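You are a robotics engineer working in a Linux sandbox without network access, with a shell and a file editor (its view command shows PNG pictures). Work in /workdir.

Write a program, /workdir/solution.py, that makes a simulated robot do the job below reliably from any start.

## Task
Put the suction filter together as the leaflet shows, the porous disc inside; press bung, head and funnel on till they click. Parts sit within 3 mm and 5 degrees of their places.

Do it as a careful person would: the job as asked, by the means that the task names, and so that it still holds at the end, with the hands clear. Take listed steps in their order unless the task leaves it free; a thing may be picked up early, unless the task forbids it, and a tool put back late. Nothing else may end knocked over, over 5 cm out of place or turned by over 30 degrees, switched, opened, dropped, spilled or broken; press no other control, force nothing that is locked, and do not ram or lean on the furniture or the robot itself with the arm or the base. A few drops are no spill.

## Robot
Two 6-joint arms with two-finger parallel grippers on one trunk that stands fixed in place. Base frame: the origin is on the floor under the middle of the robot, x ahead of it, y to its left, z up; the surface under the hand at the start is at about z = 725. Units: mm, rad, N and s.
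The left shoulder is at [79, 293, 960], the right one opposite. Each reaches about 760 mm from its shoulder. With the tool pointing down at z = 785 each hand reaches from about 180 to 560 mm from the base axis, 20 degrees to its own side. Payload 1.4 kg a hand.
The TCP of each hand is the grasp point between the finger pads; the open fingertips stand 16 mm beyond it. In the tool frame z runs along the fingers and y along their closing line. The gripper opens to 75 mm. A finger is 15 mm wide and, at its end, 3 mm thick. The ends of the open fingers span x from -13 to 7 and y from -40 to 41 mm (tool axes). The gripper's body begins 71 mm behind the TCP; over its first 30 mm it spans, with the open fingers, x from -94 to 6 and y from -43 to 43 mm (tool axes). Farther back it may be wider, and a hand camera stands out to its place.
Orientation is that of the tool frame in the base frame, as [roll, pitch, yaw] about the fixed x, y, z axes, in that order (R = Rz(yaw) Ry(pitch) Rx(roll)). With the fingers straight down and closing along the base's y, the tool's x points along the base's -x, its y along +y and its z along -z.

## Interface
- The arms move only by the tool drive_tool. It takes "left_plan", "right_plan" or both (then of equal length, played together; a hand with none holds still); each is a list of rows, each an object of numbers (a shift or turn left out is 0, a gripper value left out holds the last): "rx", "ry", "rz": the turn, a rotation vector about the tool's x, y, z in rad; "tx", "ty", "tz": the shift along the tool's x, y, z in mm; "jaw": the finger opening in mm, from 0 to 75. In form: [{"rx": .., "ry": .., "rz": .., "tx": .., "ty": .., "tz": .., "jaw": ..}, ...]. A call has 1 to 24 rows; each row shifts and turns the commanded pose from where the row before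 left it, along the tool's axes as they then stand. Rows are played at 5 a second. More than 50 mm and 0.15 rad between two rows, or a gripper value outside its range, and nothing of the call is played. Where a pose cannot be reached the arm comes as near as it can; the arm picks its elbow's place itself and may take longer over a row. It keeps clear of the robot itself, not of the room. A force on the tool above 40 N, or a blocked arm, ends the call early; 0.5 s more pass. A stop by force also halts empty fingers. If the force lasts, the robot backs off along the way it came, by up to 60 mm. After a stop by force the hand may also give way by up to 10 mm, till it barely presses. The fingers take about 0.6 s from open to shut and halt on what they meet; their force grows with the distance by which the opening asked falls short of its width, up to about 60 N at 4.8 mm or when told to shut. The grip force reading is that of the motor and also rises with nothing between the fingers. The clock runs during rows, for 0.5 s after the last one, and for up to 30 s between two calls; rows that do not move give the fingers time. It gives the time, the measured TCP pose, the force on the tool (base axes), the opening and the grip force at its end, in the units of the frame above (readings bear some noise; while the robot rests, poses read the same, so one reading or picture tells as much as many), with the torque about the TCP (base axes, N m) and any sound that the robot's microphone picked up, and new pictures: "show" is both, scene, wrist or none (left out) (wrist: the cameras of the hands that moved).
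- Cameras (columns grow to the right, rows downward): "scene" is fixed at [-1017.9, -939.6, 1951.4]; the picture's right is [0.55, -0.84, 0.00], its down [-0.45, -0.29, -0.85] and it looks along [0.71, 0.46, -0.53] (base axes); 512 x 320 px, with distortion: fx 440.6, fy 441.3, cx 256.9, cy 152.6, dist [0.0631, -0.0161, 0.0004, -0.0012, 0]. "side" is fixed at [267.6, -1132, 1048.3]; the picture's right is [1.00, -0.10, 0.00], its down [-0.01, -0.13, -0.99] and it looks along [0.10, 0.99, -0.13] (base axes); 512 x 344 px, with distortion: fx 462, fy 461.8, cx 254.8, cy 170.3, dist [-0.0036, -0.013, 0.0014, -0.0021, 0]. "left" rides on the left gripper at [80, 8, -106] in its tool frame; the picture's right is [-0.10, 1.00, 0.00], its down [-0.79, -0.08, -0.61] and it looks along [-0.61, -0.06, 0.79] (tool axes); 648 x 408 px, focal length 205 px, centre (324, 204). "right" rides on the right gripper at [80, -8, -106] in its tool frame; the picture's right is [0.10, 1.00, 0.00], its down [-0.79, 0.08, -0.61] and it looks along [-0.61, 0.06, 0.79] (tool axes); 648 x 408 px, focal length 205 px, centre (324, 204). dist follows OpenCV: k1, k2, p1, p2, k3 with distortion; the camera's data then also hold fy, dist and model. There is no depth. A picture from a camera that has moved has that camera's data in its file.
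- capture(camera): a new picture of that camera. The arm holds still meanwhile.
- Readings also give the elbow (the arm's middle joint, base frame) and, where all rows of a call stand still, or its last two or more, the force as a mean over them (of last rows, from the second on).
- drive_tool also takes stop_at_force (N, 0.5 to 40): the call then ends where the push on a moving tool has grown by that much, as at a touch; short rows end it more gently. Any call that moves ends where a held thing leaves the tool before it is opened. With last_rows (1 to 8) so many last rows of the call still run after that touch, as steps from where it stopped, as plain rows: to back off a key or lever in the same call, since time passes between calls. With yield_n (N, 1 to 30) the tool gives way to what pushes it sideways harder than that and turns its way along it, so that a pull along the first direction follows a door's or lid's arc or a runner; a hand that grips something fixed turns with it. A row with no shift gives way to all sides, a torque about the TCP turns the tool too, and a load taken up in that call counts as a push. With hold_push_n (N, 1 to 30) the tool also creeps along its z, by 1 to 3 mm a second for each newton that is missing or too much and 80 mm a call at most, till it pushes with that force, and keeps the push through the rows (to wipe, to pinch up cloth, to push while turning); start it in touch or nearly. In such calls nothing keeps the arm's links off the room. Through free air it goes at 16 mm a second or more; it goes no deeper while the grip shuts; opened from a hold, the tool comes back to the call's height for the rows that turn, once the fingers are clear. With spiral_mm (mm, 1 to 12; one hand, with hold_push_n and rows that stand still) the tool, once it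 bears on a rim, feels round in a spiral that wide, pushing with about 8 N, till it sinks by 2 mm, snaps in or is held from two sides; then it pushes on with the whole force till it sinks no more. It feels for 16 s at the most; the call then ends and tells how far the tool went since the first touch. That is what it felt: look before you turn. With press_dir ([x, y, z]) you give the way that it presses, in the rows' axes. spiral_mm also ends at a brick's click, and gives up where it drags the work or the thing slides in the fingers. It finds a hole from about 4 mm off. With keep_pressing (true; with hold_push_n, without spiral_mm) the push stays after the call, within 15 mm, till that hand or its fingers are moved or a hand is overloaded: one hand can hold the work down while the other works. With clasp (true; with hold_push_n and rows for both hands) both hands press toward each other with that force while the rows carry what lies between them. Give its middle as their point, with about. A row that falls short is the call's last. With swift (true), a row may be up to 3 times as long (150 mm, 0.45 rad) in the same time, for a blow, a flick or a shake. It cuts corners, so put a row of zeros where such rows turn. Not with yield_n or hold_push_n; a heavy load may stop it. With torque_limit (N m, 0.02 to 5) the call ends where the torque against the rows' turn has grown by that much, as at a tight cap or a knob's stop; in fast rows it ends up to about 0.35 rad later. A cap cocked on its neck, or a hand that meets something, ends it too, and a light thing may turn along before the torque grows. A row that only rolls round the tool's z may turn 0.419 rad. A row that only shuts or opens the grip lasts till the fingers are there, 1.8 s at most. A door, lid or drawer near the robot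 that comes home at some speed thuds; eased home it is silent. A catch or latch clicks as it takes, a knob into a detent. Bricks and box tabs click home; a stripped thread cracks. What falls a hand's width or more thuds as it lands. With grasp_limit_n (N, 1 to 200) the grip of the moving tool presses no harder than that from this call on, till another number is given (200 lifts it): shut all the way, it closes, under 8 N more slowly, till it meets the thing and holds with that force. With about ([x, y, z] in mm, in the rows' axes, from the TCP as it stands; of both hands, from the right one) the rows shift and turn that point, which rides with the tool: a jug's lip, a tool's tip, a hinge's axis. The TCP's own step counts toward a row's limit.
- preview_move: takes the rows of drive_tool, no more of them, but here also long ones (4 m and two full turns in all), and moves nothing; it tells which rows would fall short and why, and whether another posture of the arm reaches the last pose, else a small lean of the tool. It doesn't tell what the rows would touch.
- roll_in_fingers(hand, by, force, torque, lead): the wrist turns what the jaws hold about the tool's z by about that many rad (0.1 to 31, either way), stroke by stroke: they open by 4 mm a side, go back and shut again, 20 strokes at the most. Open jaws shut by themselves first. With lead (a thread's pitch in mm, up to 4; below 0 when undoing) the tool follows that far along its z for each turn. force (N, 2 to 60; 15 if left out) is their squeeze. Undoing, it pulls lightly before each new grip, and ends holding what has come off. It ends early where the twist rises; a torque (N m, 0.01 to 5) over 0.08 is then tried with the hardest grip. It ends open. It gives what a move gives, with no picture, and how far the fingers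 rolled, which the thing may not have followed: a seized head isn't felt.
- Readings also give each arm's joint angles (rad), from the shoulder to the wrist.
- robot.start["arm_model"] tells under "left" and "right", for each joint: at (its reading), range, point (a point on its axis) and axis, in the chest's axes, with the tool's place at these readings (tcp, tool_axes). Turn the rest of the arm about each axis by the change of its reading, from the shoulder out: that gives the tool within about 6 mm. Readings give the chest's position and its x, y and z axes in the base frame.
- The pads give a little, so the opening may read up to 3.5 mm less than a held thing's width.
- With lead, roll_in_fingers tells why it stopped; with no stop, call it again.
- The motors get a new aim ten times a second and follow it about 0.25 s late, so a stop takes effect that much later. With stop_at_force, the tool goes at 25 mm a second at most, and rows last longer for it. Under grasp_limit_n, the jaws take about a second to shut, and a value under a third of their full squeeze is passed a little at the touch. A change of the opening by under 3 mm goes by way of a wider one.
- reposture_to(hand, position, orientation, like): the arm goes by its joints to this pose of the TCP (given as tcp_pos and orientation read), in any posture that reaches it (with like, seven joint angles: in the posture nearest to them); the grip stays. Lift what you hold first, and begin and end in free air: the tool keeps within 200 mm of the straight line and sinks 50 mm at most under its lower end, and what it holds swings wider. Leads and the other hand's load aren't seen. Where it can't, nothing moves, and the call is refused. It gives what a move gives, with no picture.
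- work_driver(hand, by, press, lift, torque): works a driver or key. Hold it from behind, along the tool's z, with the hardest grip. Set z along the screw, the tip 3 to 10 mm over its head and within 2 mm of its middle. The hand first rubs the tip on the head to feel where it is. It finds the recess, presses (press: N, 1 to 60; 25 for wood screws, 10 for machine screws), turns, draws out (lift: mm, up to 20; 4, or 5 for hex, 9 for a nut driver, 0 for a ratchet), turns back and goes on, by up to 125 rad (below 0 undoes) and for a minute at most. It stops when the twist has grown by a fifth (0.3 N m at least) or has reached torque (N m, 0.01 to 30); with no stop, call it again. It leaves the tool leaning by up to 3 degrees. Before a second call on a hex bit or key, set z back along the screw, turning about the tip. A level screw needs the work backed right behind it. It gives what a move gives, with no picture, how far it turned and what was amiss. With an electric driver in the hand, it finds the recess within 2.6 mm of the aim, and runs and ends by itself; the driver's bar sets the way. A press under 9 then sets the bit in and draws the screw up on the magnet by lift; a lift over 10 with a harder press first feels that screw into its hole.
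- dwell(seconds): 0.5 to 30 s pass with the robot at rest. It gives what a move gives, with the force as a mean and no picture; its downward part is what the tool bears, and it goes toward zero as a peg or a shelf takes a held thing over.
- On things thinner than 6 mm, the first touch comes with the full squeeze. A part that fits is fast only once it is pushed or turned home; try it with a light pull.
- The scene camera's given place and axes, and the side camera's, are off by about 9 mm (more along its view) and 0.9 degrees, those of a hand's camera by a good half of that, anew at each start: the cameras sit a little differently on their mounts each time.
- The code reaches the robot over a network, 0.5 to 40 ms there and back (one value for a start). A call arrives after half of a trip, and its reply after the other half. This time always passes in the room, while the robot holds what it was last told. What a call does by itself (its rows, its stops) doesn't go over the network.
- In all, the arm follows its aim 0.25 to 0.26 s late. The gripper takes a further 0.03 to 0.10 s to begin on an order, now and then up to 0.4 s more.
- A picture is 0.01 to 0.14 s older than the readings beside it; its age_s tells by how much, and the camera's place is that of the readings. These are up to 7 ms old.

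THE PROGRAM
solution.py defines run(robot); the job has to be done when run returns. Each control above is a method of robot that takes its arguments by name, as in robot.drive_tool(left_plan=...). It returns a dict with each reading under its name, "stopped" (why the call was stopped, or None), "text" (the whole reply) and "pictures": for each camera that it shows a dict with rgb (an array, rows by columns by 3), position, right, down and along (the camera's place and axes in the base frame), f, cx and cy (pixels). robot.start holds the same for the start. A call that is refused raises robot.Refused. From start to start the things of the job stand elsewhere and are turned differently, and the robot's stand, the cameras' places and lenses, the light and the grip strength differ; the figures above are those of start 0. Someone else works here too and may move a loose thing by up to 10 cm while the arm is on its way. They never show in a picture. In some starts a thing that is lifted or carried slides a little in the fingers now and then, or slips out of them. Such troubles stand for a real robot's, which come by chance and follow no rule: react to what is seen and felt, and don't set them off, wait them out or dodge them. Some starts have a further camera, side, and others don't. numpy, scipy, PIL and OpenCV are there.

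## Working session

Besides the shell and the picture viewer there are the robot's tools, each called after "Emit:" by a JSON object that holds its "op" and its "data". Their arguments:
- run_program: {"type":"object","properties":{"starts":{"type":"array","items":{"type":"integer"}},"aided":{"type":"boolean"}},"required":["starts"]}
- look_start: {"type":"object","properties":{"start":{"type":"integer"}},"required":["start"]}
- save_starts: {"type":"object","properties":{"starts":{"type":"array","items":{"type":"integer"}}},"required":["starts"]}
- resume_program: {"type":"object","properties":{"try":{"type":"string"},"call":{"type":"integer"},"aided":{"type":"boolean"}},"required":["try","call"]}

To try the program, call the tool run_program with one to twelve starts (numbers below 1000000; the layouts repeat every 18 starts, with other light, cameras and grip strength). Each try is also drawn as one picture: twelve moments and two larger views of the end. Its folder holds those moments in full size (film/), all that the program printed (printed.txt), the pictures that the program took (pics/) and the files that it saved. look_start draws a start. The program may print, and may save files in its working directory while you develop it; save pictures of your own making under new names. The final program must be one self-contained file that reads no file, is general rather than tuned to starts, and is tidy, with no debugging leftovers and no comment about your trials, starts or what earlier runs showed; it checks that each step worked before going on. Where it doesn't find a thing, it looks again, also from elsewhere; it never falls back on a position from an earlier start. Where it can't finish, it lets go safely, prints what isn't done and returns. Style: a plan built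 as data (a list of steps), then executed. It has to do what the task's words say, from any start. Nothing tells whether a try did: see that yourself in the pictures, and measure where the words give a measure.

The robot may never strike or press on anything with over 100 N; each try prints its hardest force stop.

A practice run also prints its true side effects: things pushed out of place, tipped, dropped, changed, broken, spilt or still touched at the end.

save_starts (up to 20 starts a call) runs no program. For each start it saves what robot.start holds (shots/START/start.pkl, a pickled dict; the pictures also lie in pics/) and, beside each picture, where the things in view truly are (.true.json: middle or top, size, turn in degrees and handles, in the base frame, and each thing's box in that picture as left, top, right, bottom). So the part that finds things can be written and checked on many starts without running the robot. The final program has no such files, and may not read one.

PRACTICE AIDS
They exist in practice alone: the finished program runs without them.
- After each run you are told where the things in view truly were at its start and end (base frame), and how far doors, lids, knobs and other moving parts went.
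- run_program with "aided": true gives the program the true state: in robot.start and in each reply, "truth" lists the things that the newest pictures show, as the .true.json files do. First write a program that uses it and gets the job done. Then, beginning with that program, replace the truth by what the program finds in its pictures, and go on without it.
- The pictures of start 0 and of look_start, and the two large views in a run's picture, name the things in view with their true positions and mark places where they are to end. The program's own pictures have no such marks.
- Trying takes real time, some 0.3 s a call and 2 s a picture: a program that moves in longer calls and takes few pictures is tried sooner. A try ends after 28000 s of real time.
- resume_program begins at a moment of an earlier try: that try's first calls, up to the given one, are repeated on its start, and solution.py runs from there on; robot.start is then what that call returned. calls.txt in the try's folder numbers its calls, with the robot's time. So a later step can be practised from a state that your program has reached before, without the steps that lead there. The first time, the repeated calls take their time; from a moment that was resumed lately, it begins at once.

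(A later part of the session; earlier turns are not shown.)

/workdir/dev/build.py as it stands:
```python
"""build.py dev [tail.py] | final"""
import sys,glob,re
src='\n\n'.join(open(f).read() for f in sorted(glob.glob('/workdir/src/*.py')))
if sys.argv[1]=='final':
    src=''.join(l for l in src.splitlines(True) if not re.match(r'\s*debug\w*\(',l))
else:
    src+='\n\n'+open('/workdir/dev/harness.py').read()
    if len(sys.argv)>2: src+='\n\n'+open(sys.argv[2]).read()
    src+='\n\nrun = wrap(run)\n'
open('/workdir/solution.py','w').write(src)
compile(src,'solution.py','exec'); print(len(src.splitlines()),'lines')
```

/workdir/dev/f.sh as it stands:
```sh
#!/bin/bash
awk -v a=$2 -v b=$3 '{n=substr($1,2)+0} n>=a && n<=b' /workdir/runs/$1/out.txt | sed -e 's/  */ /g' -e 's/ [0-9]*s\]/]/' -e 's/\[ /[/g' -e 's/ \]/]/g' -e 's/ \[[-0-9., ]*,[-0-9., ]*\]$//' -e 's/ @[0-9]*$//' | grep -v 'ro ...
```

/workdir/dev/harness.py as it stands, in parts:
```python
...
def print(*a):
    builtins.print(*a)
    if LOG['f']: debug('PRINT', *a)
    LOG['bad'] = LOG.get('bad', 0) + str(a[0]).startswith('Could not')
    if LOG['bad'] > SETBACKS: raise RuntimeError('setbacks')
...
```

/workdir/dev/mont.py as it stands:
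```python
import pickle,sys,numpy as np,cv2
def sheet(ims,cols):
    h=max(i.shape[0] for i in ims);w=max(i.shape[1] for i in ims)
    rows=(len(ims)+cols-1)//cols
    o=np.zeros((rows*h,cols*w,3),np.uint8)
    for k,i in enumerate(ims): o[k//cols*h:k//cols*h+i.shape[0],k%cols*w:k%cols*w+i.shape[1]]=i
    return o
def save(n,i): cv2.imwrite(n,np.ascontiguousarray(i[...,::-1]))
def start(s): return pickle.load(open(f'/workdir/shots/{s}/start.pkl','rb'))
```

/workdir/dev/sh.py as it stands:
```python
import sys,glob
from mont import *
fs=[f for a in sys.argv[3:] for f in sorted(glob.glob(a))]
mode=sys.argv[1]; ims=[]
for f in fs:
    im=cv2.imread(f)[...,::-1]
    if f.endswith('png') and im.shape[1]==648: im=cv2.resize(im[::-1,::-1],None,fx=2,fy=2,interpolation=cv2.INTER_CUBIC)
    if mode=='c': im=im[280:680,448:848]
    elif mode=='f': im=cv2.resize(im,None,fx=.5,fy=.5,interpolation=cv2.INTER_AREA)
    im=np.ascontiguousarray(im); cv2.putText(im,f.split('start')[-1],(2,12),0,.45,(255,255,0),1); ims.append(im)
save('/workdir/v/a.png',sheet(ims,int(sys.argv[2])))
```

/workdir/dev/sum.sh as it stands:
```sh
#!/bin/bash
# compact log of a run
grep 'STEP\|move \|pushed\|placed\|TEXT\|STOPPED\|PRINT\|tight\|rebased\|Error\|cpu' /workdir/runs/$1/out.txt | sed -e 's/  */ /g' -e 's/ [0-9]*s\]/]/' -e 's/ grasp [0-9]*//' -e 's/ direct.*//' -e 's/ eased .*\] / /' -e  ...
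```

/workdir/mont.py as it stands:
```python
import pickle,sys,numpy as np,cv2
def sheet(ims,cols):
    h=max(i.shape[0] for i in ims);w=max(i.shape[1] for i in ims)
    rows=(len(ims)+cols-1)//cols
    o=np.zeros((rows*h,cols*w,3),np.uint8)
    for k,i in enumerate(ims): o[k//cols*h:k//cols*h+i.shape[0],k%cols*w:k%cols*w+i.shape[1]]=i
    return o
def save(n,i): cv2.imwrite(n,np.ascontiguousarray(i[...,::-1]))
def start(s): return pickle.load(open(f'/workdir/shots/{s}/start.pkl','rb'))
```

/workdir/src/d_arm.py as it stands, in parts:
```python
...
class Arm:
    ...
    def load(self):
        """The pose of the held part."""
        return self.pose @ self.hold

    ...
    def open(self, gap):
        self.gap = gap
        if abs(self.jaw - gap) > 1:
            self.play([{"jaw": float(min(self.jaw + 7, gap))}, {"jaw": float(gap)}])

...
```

View /workdir/v/a.png

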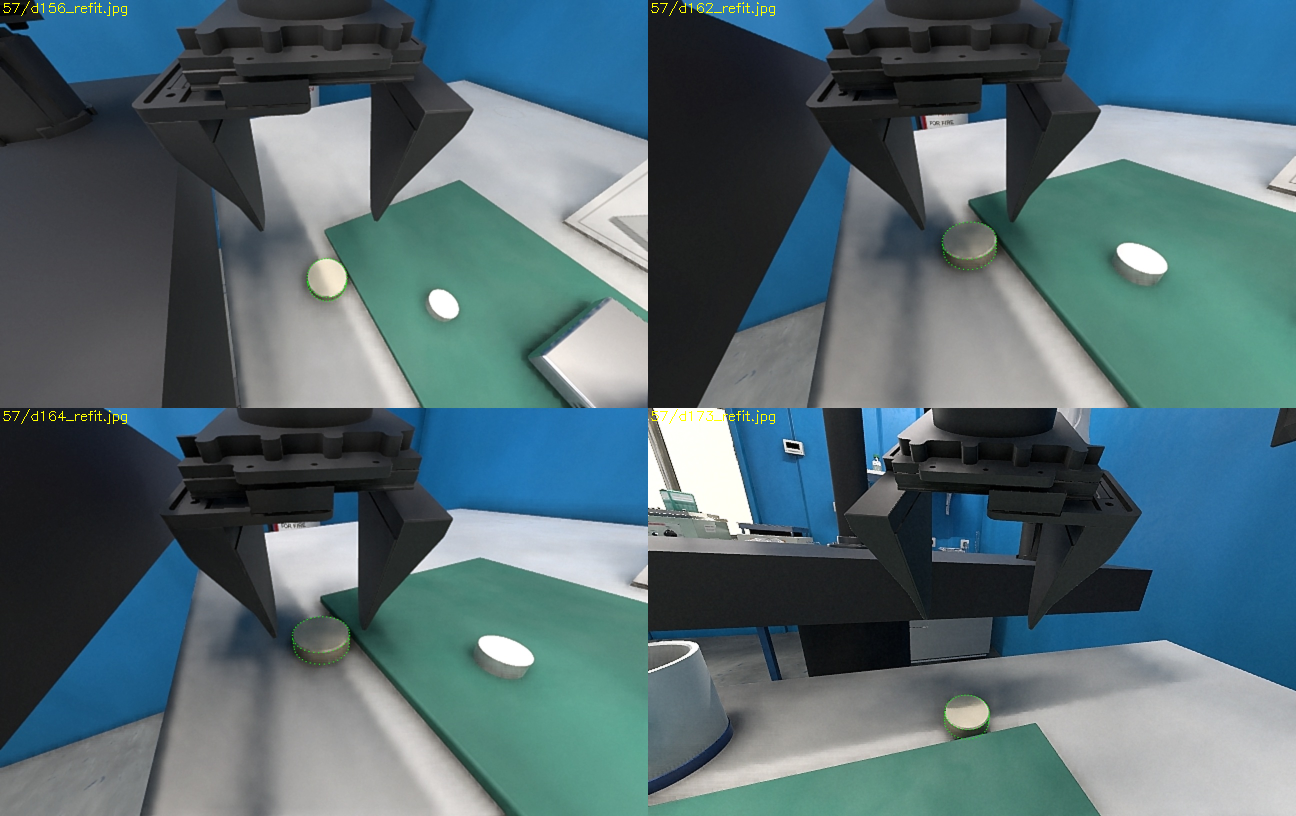

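```bash
cd /workdir && dev/f.sh 027_start53 72 135 | grep -v miss | head -70;  dev/sum.sh 027_start44 | grep -n 'disc'
```

```text
[73] held bung [-13.07 288.15 35.2] tilt 89.7 [29.28 49.25] 
[77] held bung [21.56 1.09 100.59] tilt 0.4 [0.33 0.23] 
[77] base foot [25.87 -3.89 37.] tilt 0.0 [-0. 0.] 
[80] held bung [25.86 -4.31 90.75] tilt 0.4 [0.44 -0.05] 
[80] base foot [25.96 -3.77 37.] tilt 0.0 [0. -0.] 
[82] held bung [25.08 -3.45 83.56] tilt 0.6 [0.55 -0.06] 
[82] base foot [26.07 -3.7 37.] tilt 0.0 [0. -0.] 
[86] push 16.0 [0.85 -0.35 17.48] [-0.12 -0.13 1.38]
[87] push 14.5 [0.78 -0.44 15.16] [0.01 0.11 1.41]
[88] push 13.0 [1.18 -0.44 14.67] [-1.35 1.55 3.57]
[89] push 11.5 [0.78 -0.03 13.8] [-4.5 4.32 7.16]
[90] pushed 14.6 eased [0.88 -0.83 14.48] [-3.51 3.55 5.22] 0
[92] push 9.6 [0.21 -0.92 12.99] [-4.89 6.26 11.39]
[93] pushed 14.3 eased [0.69 -0.93 14.28] [-3.63 4.1 5.41] 0
[95] push 9.3 [0.31 -0.72 12.89] [-4.09 6.02 10.96]
[96] pushed 14.1 eased [0.7 -1.02 13.89] [-2.38 4.08 5.53] 0
[98] push 9.1 [0.61 -1.11 12.5] [-5.17 7.67 10.71]
[99] pushed 13.7 eased [0.8 -1.22 13.29] [-4.83 6.78 6.75] 0
[101] held bung [27.77 -5.72 86.75] tilt 0.5 [0.5 0.13] 
[101] base foot [26.27 -4.58 37.] tilt 0.0 [0. -0.] 
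[105] push 16.0 [0.48 -0.08 15.98] [-0.12 0.58 1.04]
[106] push 14.5 [0.7 0.03 15.18] [0.26 -0.02 1.25]
[107] push 13.0 [0.42 0.42 13.96] [-0.32 0.03 1.14]
[108] push 11.5 [0.13 0.33 12.46] [-1.65 2.48 3.35]
[109] push 10.0 [0.34 0.92 11.67] [-4.62 4.34 7.93]
[110] pushed 12.6 eased [-0.06 -0.16 12.17] [-3.17 3.25 4.17] 0
[112] push 7.6 [0.58 0.85 6.97] [-0.15 0.4 1.01]
[113] push 6.1 [0.8 1.15 6.06] [-0.52 0.31 2.09]
[114] push 4.6 [0.81 1.15 4.65] [-0.18 0.45 1.63]
[115] push 3.1 [1.05 1.14 3.49] [-1.17 0.96 2.03]
[116] push 1.6 [0.96 1.14 2.99] [-2.39 2.24 5.51]
[117] push -0.4 [0.85 1.66 2.03] [-7.55 6.58 12.18]
[118] push -2.4 [0.15 1.98 0.88] [-6.81 5.33 15.79]
[119] push -4.4 [-0.56 2.4 -0.08] [-6.72 5.43 19.57]
[120] pushed 2.3 eased [0.68 0.16 3.05] [-4.26 4.52 8.26] 0
[123] base foot [26.53 -3.15 37.] tilt 0.0 [0. -0.] 
[123] STEP press the bung on till it clicks 1
[127] base bung [25.04 -1. 66.48] tilt 0.0 [0. -0.] 
[130] base bung [25.17 -0.9 66.4] tilt 0.0 [0. 0.] 
[132] push 4.4 [-0.7 0.54 4.01] [-0.03 0.13 1.44]
[133] push 2.9 [-0.97 0.35 2.43] [-1.62 1.85 1.64]
[134] push 1.4 [-0.87 0.16 2.02] [-1.65 1.98 2.83]
[135] TEXT heard: snap
[135] push -0.1 [-1.06 0.46 1.05] [-1.04 1.11 4.55]
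22:[180] STEP lay the disc into the head 1
23:[180] move disc 0 lean 20.0 costs 3.2 3.7 6.9
26:[224] placed 0.83 [-0.66 -0.29 0.06] disc [ 25.35 -0.02 107.23] tilt 0.4 [-0.08 0.38] 
```

```bash
cd /workdir && for r in runs/022* runs/024* runs/027*; do echo -n "$(basename $r): "; grep 'base foot\|base bung\|placed.* bung' $r/out.txt | sed -e 's/placed [^]]*\]/placed/' -e 's/^\[[^]]*\] //' -e 's/[][]/ /g' | awk '{if($2=="foot"){n++; if(n<=3) printf "(%.1f %.1f) ", $3,$4} else {m++; if(m<=2) printf " B(%.1f %.1f)", $3,$4}}'; echo; done; grep -n 'FOOT_AT =' src/*
```

```text
022_start10: (24.8 -0.3) (25.1 0.3) (25.0 0.3)  B(24.8 0.1) B(25.5 0.6)
022_start11: (25.1 0.8) (25.4 0.0) (25.6 -0.2)  B(24.6 -1.5) B(24.8 -1.0)
022_start3: (26.1 0.1) (25.9 -0.4) (25.9 -0.0)  B(25.1 -0.8) B(24.9 0.2)
022_start7: (25.9 -0.9) (26.0 -1.3) (26.2 -1.4)  B(25.7 0.0) B(24.8 0.2)
024_start0: (25.4 -0.9) (25.5 -0.9) (25.8 -0.4)  B(25.5 -1.0) B(25.2 -0.9)
024_start1: (25.1 -1.1) (25.1 -0.9) (25.6 -0.1)  B(24.7 0.6) B(24.7 0.6)
024_start12: (25.6 -0.1) (25.8 0.2) (25.9 -0.1)  B(25.9 -0.1) B(25.7 -0.0)
024_start14: (25.6 0.3) (25.4 0.9) (25.6 0.6)  B(25.2 0.1) B(24.8 0.6)
024_start15: (25.4 0.8) (25.5 0.8) (25.7 0.6)  B(24.9 -0.2) B(24.6 -0.1)
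024_start17: (26.7 -2.0) (27.2 -1.8) (27.2 -1.6)  B(26.4 -1.3) B(25.1 -0.2)
024_start20: (25.7 -0.9) (25.6 -1.0) (25.8 -0.7)  B(26.1 0.5) B(25.8 0.5)
024_start4: (25.5 0.0) (25.6 -0.3) (25.7 0.2)  B(25.3 -0.9) B(24.9 -0.2)
024_start8: (25.5 0.3) (25.5 -0.3) (25.3 -0.7)  B(25.1 -0.3) B(25.1 0.4)
024_start9: (25.3 -0.5) (25.3 -0.2) (25.4 -0.3)  B(24.8 1.0) B(24.7 0.7)
027_start44: (25.5 0.1) (25.5 -0.0) (25.3 -0.5)  B(24.8 -0.2) B(25.2 0.9)
027_start47: (25.4 -0.7) (26.0 -0.2) (26.0 -0.3)  B(25.5 -0.1) B(24.5 -0.1)
027_start50: (25.7 0.3) (25.5 0.7) (25.6 0.8)  B(24.9 0.4) B(24.8 0.2)
027_start53: (25.9 -3.9) (26.0 -3.8) (26.1 -3.7)  B(26.2 -2.5) B(25.0 -1.0)
027_start54: (25.4 -0.8) (25.6 -0.4) (25.7 -0.2)  B(25.0 -0.4) B(24.6 -0.7)
027_start57: (25.8 -0.5) (25.8 -0.5) (25.8 -0.3)  B(24.9 -0.0) B(24.8 -0.3)
src/a_geometry.py:23:FOOT_AT = np.array([25.0, 0.0, BOARD_TOP])
```

```bash
cd /workdir && python dev/sh.py c 4 runs/027_start53/d077* runs/027_start53/d082* runs/027_start53/d101* runs/027_start53/d123*
```

```text
(no output)
```

View /workdir/v/a.png

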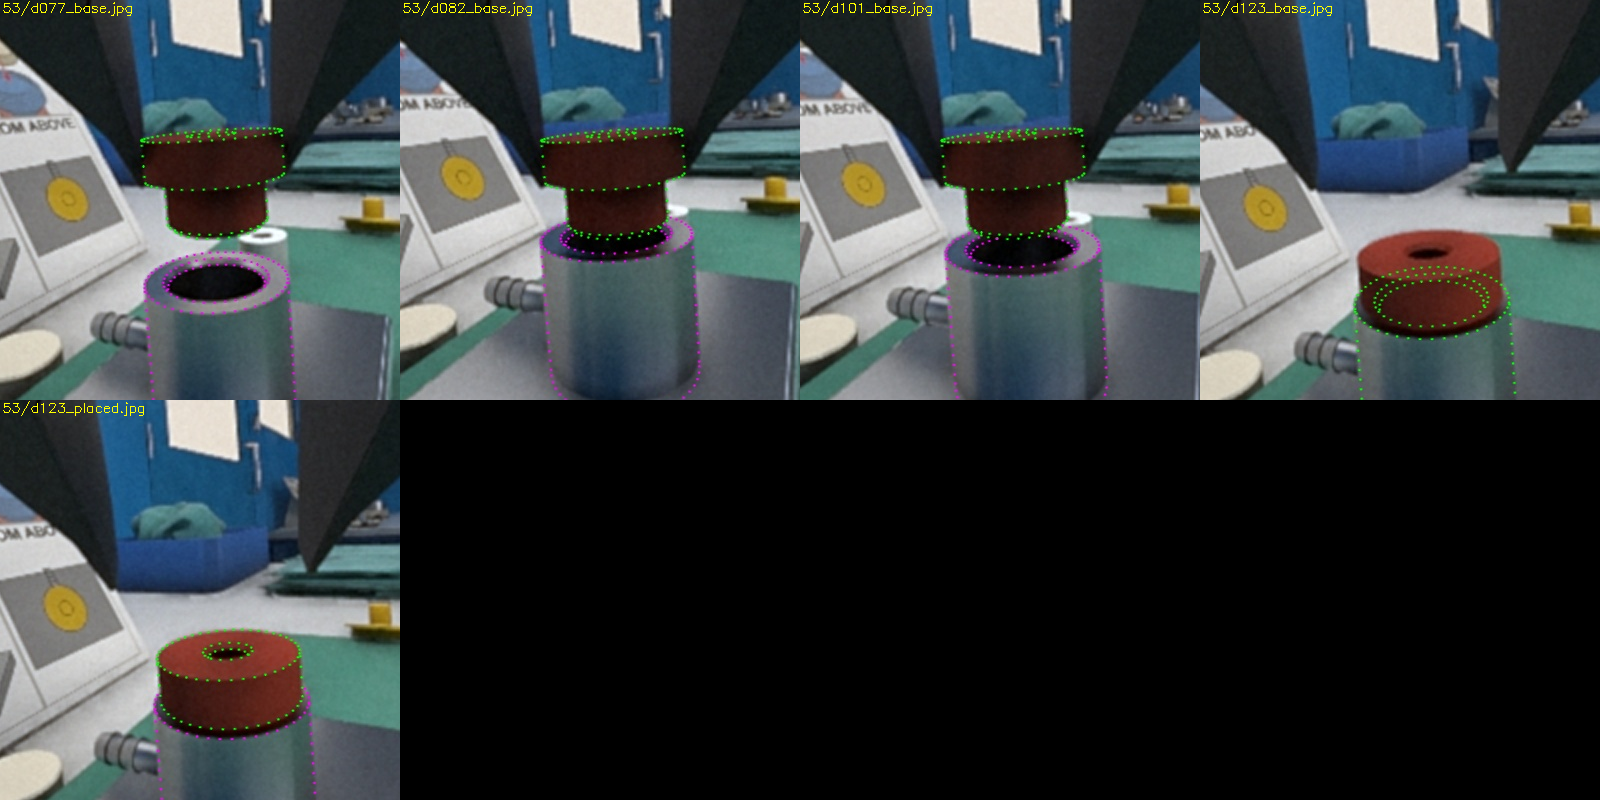

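```bash
cd /workdir && ls v | head -80; python - <<'EOF'
import pickle,glob,numpy as np,cv2
# find wrist pictures where the leaflet is largest
best=[]
for run in ['027_start54','027_start53','027_start50']:
    f=open(f'runs/{run}/log.pkl','rb'); n=0
    while True:
        try: name,k,r=pickle.load(f)
        except EOFError: break
        for c,p in (r.get('pictures') or {}).items():
            if c in('left','right'):
                best.append((p['along'][0]*1.0+p['position'][0]/500,run,n,c))
        n+=1
best.sort(reverse=True); print(best[:8])
EOF
```

```text
a.png
b.png
c.png
d.png
[(np.float64(1.8946999999999998), '027_start54', 124, 'right'), (np.float64(1.8938000000000001), '027_start54', 154, 'right'), (np.float64(1.8924), '027_start54', 156, 'right'), (np.float64(1.8883), '027_start54', 126, 'right'), (np.float64(1.8837000000000002), '027_start54', 162, 'right'), (np.float64(1.8825), '027_start54', 150, 'right'), (np.float64(1.8796), '027_start54', 119, 'right'), (np.float64(1.8772), '027_start54', 131, 'right')]
```

```bash
cd /workdir && python - <<'EOF'
import pickle,glob,numpy as np,cv2
f=open('runs/027_start54/log.pkl','rb'); n=0; ims=[]
while True:
    try: name,k,r=pickle.load(f)
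    except EOFError: break
    if n in (150,119,124,94,95,96,97):
        for c,p in (r.get('pictures') or {}).items():
            if c=='right': ims.append(cv2.resize(np.array(p['rgb'])[::-1,::-1,::-1],None,fx=1.2,fy=1.2,interpolation=cv2.INTER_CUBIC))
    n+=1
ims=ims[-4:]
cv2.imwrite('v/a.png',np.vstack([np.hstack(ims[:2]),np.hstack(ims[2:4])]))
EOF
```

```text
Traceback (most recent call last):
  File "<stdin>", line 11, in <module>
ValueError: all the input array dimensions except for the concatenation axis must match exactly, but along dimension 1, the array at index 0 has size 1556 and the array at index 1 has size 778
```

View /workdir/v/a.png

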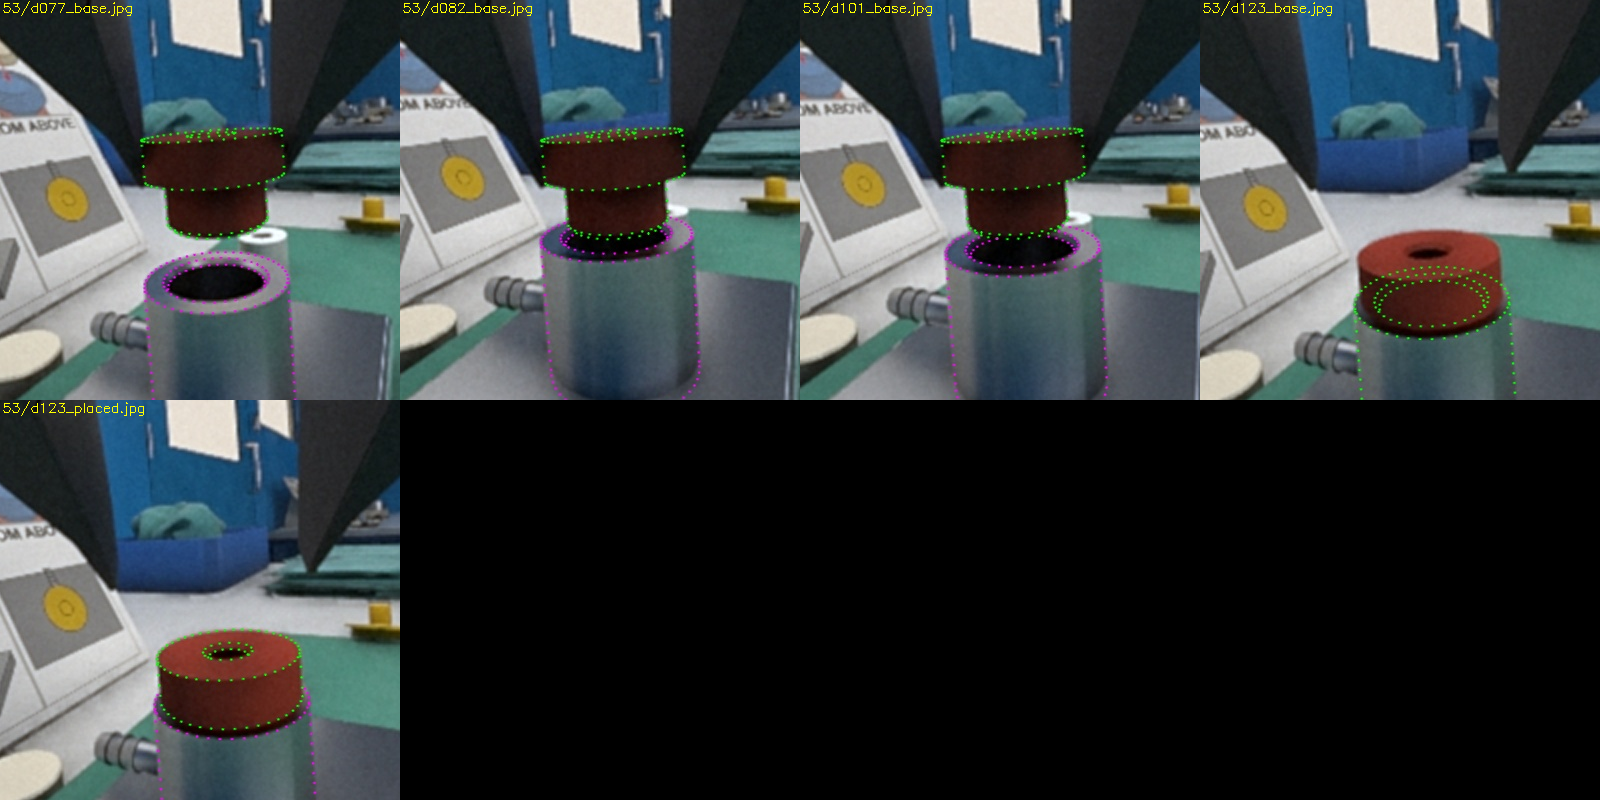

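```bash
cd /workdir && python - <<'EOF'
import pickle,glob,numpy as np,cv2
f=open('runs/027_start54/log.pkl','rb'); n=0; ims=[]
while True:
    try: name,k,r=pickle.load(f)
    except EOFError: break
    if n in (150,):
        for c,p in (r.get('pictures') or {}).items():
            if c=='right': ims.append(cv2.resize(np.array(p['rgb'])[::-1,::-1,::-1],None,fx=2,fy=2,interpolation=cv2.INTER_CUBIC))
    n+=1
cv2.imwrite('v/a.png',ims[0])
EOF
```

```text
(no output)
```

View /workdir/v/a.png

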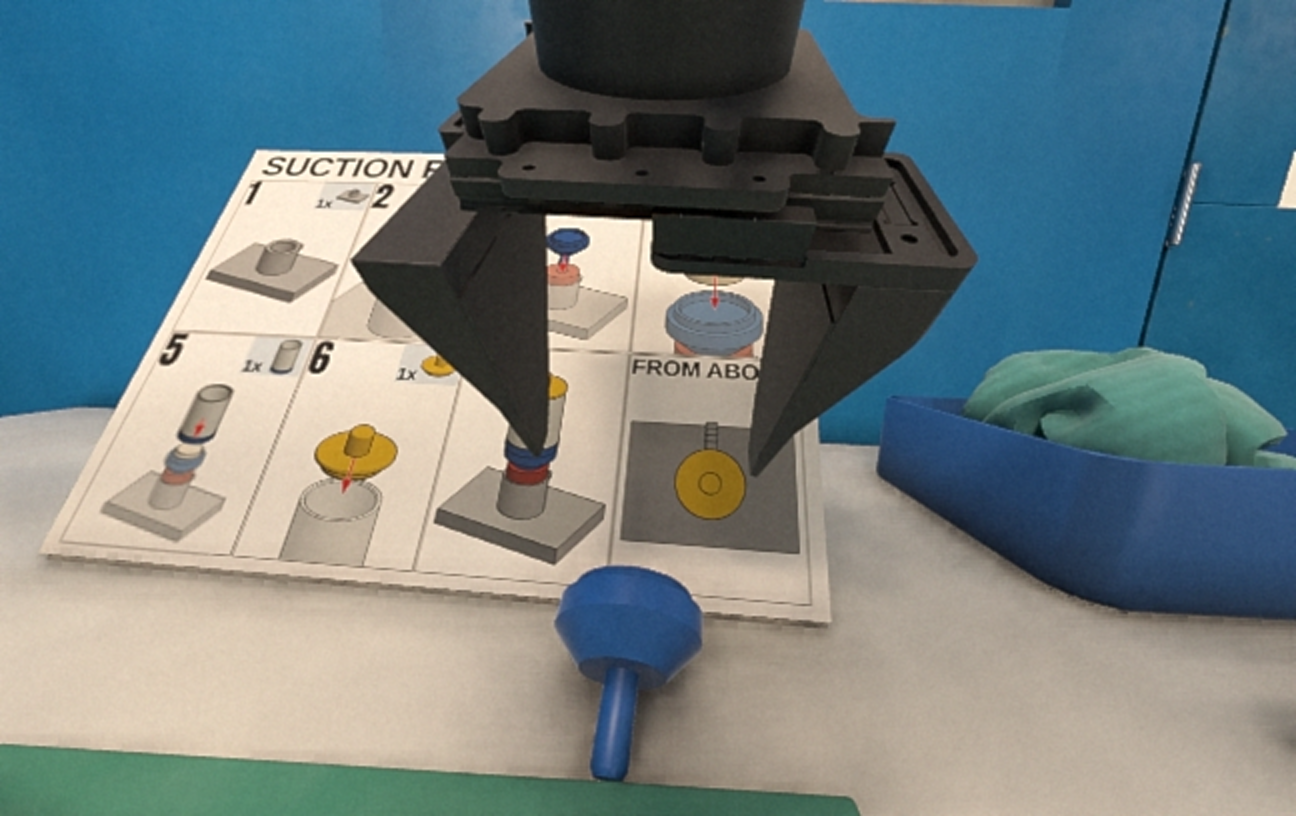

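```bash
cd /workdir && sed -i 's/^BUDGET = .*/BUDGET = 800/; s/^SETBACKS = .*/SETBACKS = 10/' dev/harness.py && python dev/build.py dev && df -h . | tail -1 && du -sh runs && cat src/a_geometry.py
```

```text
1799 lines
/dev/vda        252G  6.7G   75G   9% /
4.0G	runs
"""Puts the suction filter together: bung, head, disc, funnel and lid, one on top of the other.

The arms' readings are some degrees off, so each hand calibrates itself as it goes: its camera against
its own fingers, its joints against the outline of the green board. All places are kept in the board's
frame: origin on the table under its middle, x away from the robot, z up; units are mm, rad and N.
The parts are solids of revolution and are found by fitting their contours to the hand cameras' pictures.
"""
import re
from collections import Counter
from copy import copy
from dataclasses import dataclass
from typing import Callable

import cv2
import numpy as np
from scipy.spatial.transform import Rotation

cv2.setNumThreads(1)

TABLE_Z = 725.0
BOARD_HALF = np.array([115.0, 250.0])
BOARD_TOP = 8.0
FOOT_AT = np.array([25.0, 0.0, BOARD_TOP])
FOOT_HALF = np.array([50.0, 70.0])
FOOT_TOP = 22.0
UP = np.array([0.0, 0.0, 1.0])
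DEG = np.pi / 180


class Setback(Exception):
    """An attempt went wrong in a way that a fresh look and another attempt may mend."""


# ---------------------------------------------------------------------------------------------- geometry

def norm(v):
    return np.linalg.norm(v, axis=-1)


def dot(a, b):
    return (a * b).sum(-1)


def unit(v):
    return v / (norm(v)[..., None] + 1e-12)


def turn(rotvec):
    """Rotation matrices of rotation vectors."""
    rotvec = np.array(rotvec, float)
    return Rotation.from_rotvec(rotvec.reshape(-1, 3)).as_matrix().reshape(rotvec.shape + (3,))


def rotvec_of(matrix):
    return Rotation.from_matrix(matrix.reshape(-1, 3, 3)).as_rotvec().reshape(matrix.shape[:-1])


def angle_between(a, b):
    return np.arctan2(norm(np.cross(a, b)), dot(a, b))


def swing(a, b):
    """The least rotation that takes the direction a to b."""
    return turn(unit(np.cross(a, b) + [0, 1e-9, 0]) * angle_between(a, b)[..., None])


def frame(axes=np.eye(3), origin=(0, 0, 0)):
    """Homogeneous transforms; both arguments may be batches."""
    origin = np.asarray(origin, float)
    pose = np.zeros(np.broadcast_shapes(axes.shape[:-2], origin.shape[:-1]) + (4, 4))
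    pose[..., :3, :3], pose[..., :3, 3], pose[..., 3, 3] = axes, origin, 1
    return pose


def origin_of(pose):
    return pose[..., :3, 3]


def axes_of(pose):
    return pose[..., :3, :3]


def axis_of(pose):
    return pose[..., :3, 2]


def inverse(pose):
    return np.linalg.inv(pose)


def carry(pose, points):
    """Points (n, 3) given in a frame, or in each of a batch of frames, as seen from outside."""
    return points @ np.swapaxes(axes_of(pose), -1, -2) + origin_of(pose)[..., None, :]


def shifted(pose, by):
    return frame(axes_of(pose), origin_of(pose) + by)


def nudged(pose, change):
    """The pose turned about its own origin by change[:3] and shifted by change[3:], in outer axes."""
    return frame(turn(change[..., :3]) @ axes_of(pose), origin_of(pose) + change[..., 3:])


def change_between(start, end):
    """The change with which nudged() takes start to end."""
    spin = rotvec_of(axes_of(end) @ np.swapaxes(axes_of(start), -1, -2))
    return np.concatenate([spin, origin_of(end) - origin_of(start)], -1)


def pointing_down(heading, lean):
    """Tool axes with the fingers down, then leant so that they point that far toward the heading."""
    heading, lean = np.asarray(heading, float)[..., None], np.asarray(lean, float)[..., None]
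    return turn(heading * UP) @ turn(lean * [0, -1, 0]) @ np.diag([-1.0, 1.0, -1.0])


def box_distance(points, middle, half):
    """Signed distance to a box, in as many dimensions as the points have."""
    beyond = abs(points - middle) - half
    return norm(np.maximum(beyond, 0)) + np.minimum(beyond.max(-1), 0)


def ground_height(points):
    """Height of the table, the board or the foot's plate under the points."""
    on_board = (abs(points[..., :2]) < BOARD_HALF).all(-1)
    on_foot = (abs(points[..., :2] - FOOT_AT[:2]) < FOOT_HALF).all(-1)
    return np.where(on_foot, FOOT_TOP, on_board * BOARD_TOP)


# -------------------------------------------------------------------------------------------- kinematics

class Chain:
    """One arm as its motors read it, in the base frame: a waist, three parallel joints and a wrist."""

    def __init__(self, model, chest):
        self.live = norm(np.array(model["axis"])) > 0.5
        self.at = np.array(model["at"])[self.live]
        self.limits = np.array(model["range"])[self.live]
        self.points = np.array(model["point"])[self.live] + chest
        self.axes = unit(np.array(model["axis"])[self.live])
        self.tool = frame(turn(rotvec_of(np.array(model["tool_axes"]).T)), np.array(model["tcp"]) + chest)

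    def links(self, joints):
        """How far each link has moved from where the model has it."""
        spins = turn((joints - self.at)[..., None] * self.axes)
        steps = frame(spins, self.points - (spins @ self.points[..., None])[..., 0])
        moved = [steps[..., 0, :, :]]
        for index in range(1, 6):
            moved.append(moved[-1] @ steps[..., index, :, :])
        return moved

    def forward(self, joints):
        return self.links(joints)[-1] @ self.tool

    def jacobian(self, joints):
        """Turn and shift of the tool (rows) for a turn of each joint (columns)."""
        return change_between(self.forward(joints), self.forward(joints + 1e-5 * np.eye(6))).T / 1e-5

    def solve(self, pose):
        """The joints for tool poses, and how far (rad) they are from their ends and from a straight elbow."""
        waist, yaw_axis, roll_axis = self.points[0], self.axes[4], self.axes[5]
        wrist0 = self.points[5] + roll_axis * dot(self.points[4] - self.points[5], roll_axis)
        moved = pose @ inverse(self.tool)
        wrist = carry(moved, wrist0[None])[..., 0, :]
        out0, out = np.cross(self.axes[1], UP), unit((wrist - waist) * [1, 1, 0])
        heading = np.arctan2(np.cross(out0, out)[..., 2], dot(out0, out))

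        def flat(vector, outward=out0):
            return dot(vector, outward) + 1j * vector[..., 2]

        upper, fore = flat(self.points[2] - self.points[1]), flat(self.points[3] - self.points[2])
        pitch = np.angle(flat(axes_of(moved) @ roll_axis, out) / flat(roll_axis))
        reach = (flat(wrist - waist, out) - flat(self.points[1] - waist)
                 - flat(wrist0 - self.points[3]) * np.exp(1j * pitch))
        cosine = (abs(reach) ** 2 + abs(upper) ** 2 - abs(fore) ** 2) / (2 * abs(reach) * abs(upper))
        shoulder = np.angle(reach / upper * np.exp(1j * np.arccos(np.clip(cosine, -1, 1))))
        elbow = np.angle((reach - upper * np.exp(1j * shoulder)) / fore)
        arm = turn(heading[..., None] * UP) @ turn(-pitch[..., None] * self.axes[1])
        rest = np.swapaxes(arm, -1, -2) @ axes_of(moved)
        third = np.cross(yaw_axis, roll_axis)
        yaw = np.arctan2(dot(third, rest @ roll_axis), dot(roll_axis, rest @ roll_axis))
        roll = np.arctan2(dot(third, yaw_axis @ rest), dot(yaw_axis, yaw_axis @ rest))
        joints = self.at + np.stack([heading * self.axes[0, 2], -shoulder, shoulder - elbow, elbow - pitch,
                                     yaw, roll], -1)
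        middle = self.limits.mean(1)
        joints = (joints - middle + np.pi) % (2 * np.pi) - np.pi + middle
        return joints, np.minimum(self.slack(joints), (0.985 * (abs(upper) + abs(fore)) - abs(reach)) / 240)

    def slack(self, joints):
        return np.minimum(joints - self.limits[:, 0], self.limits[:, 1] - joints).min(-1)


class Calibration:
    """Learns, from sightings of the board, where a tool truly is for a given reading.

    The unknowns are the joints' offsets, the joints' gains, the stand of the arm and the seat of the hand."""

    SPREAD = np.r_[np.array([1, 1.5, 1.5, 3.5, 2.5, 2.5]) * DEG, [0.008] * 6,
                   np.array([0.8, 1, 4]) * DEG, 35, 35, 8, [0.25 * DEG] * 3, [0.8] * 3]
    JITTER = np.diag(np.r_[[0.14 * DEG] * 3, [0.6] * 3] ** 2)

    def __init__(self, chain, base=frame()):
        self.chain, self.base = chain, base
        self.values = np.zeros(len(self.SPREAD))
        self.covariance = np.eye(len(self.SPREAD))
        self.sightings = []

    def stand(self, values):
        """The pose of the robot's base."""
        waist = frame(origin=self.chain.points[0])
        return self.base @ nudged(waist, (values * self.SPREAD)[..., 12:18]) @ inverse(waist)

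    def corrections(self, joints, values):
        """The transforms that go before and after a read pose to make it the true one."""
        offset, gain, _, seat = np.split(values * self.SPREAD, 4, -1)
        bent = self.chain.forward(joints + offset + gain * (joints - self.chain.at))
        return self.stand(values) @ bent @ inverse(self.chain.forward(joints)), nudged(frame(), seat)

    def true_pose(self, read, values=None):
        before, after = self.corrections(self.chain.solve(read)[0], self.values if values is None else values)
        return before @ read @ after

    def read_pose(self, true):
        joints = self.chain.at
        for _ in range(3):
            before, after = self.corrections(joints, self.values)
            read = inverse(before) @ true @ inverse(after)
            joints = self.chain.solve(read)[0]
        return read

    def linearised(self, reads, mount):
        """The camera's poses for readings, and how they change with the unknowns."""
        cameras = self.true_pose(reads) @ mount
        varied = self.true_pose(reads, (self.values + 1e-3 * np.eye(len(self.values)))[:, None]) @ mount
        return cameras, change_between(cameras, varied).transpose(1, 2, 0) / 1e-3

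    def predict(self, read, mount):
        """The camera's pose for a reading, with its covariance."""
        (camera,), (slope,) = self.linearised(read[None], mount)
        return camera, slope @ self.covariance @ slope.T + self.JITTER

    def learn(self, read, mount, sighting):
        camera, rows, targets = sighting
        whiten = np.linalg.inv(np.linalg.cholesky(np.eye(6) + rows @ self.JITTER @ rows.T))
        self.sightings.append((read, camera, whiten @ rows, whiten @ targets))
        reads, seen, rows, targets = map(np.array, zip(*self.sightings))
        for step in range(4):
            cameras, slopes = self.linearised(reads, mount)
            misses = (rows @ change_between(seen, cameras)[..., None])[..., 0] - targets
            trust = 1 / np.sqrt(1 + (step > 1) * dot(misses, misses) / 40)
            slope = (rows @ slopes * trust[:, None, None]).reshape(-1, len(self.values))
            self.covariance = np.linalg.inv(slope.T @ slope + np.eye(len(self.values)))
            self.values = self.values - self.covariance @ (slope.T @ (misses * trust[:, None]).ravel() + self.values)
```

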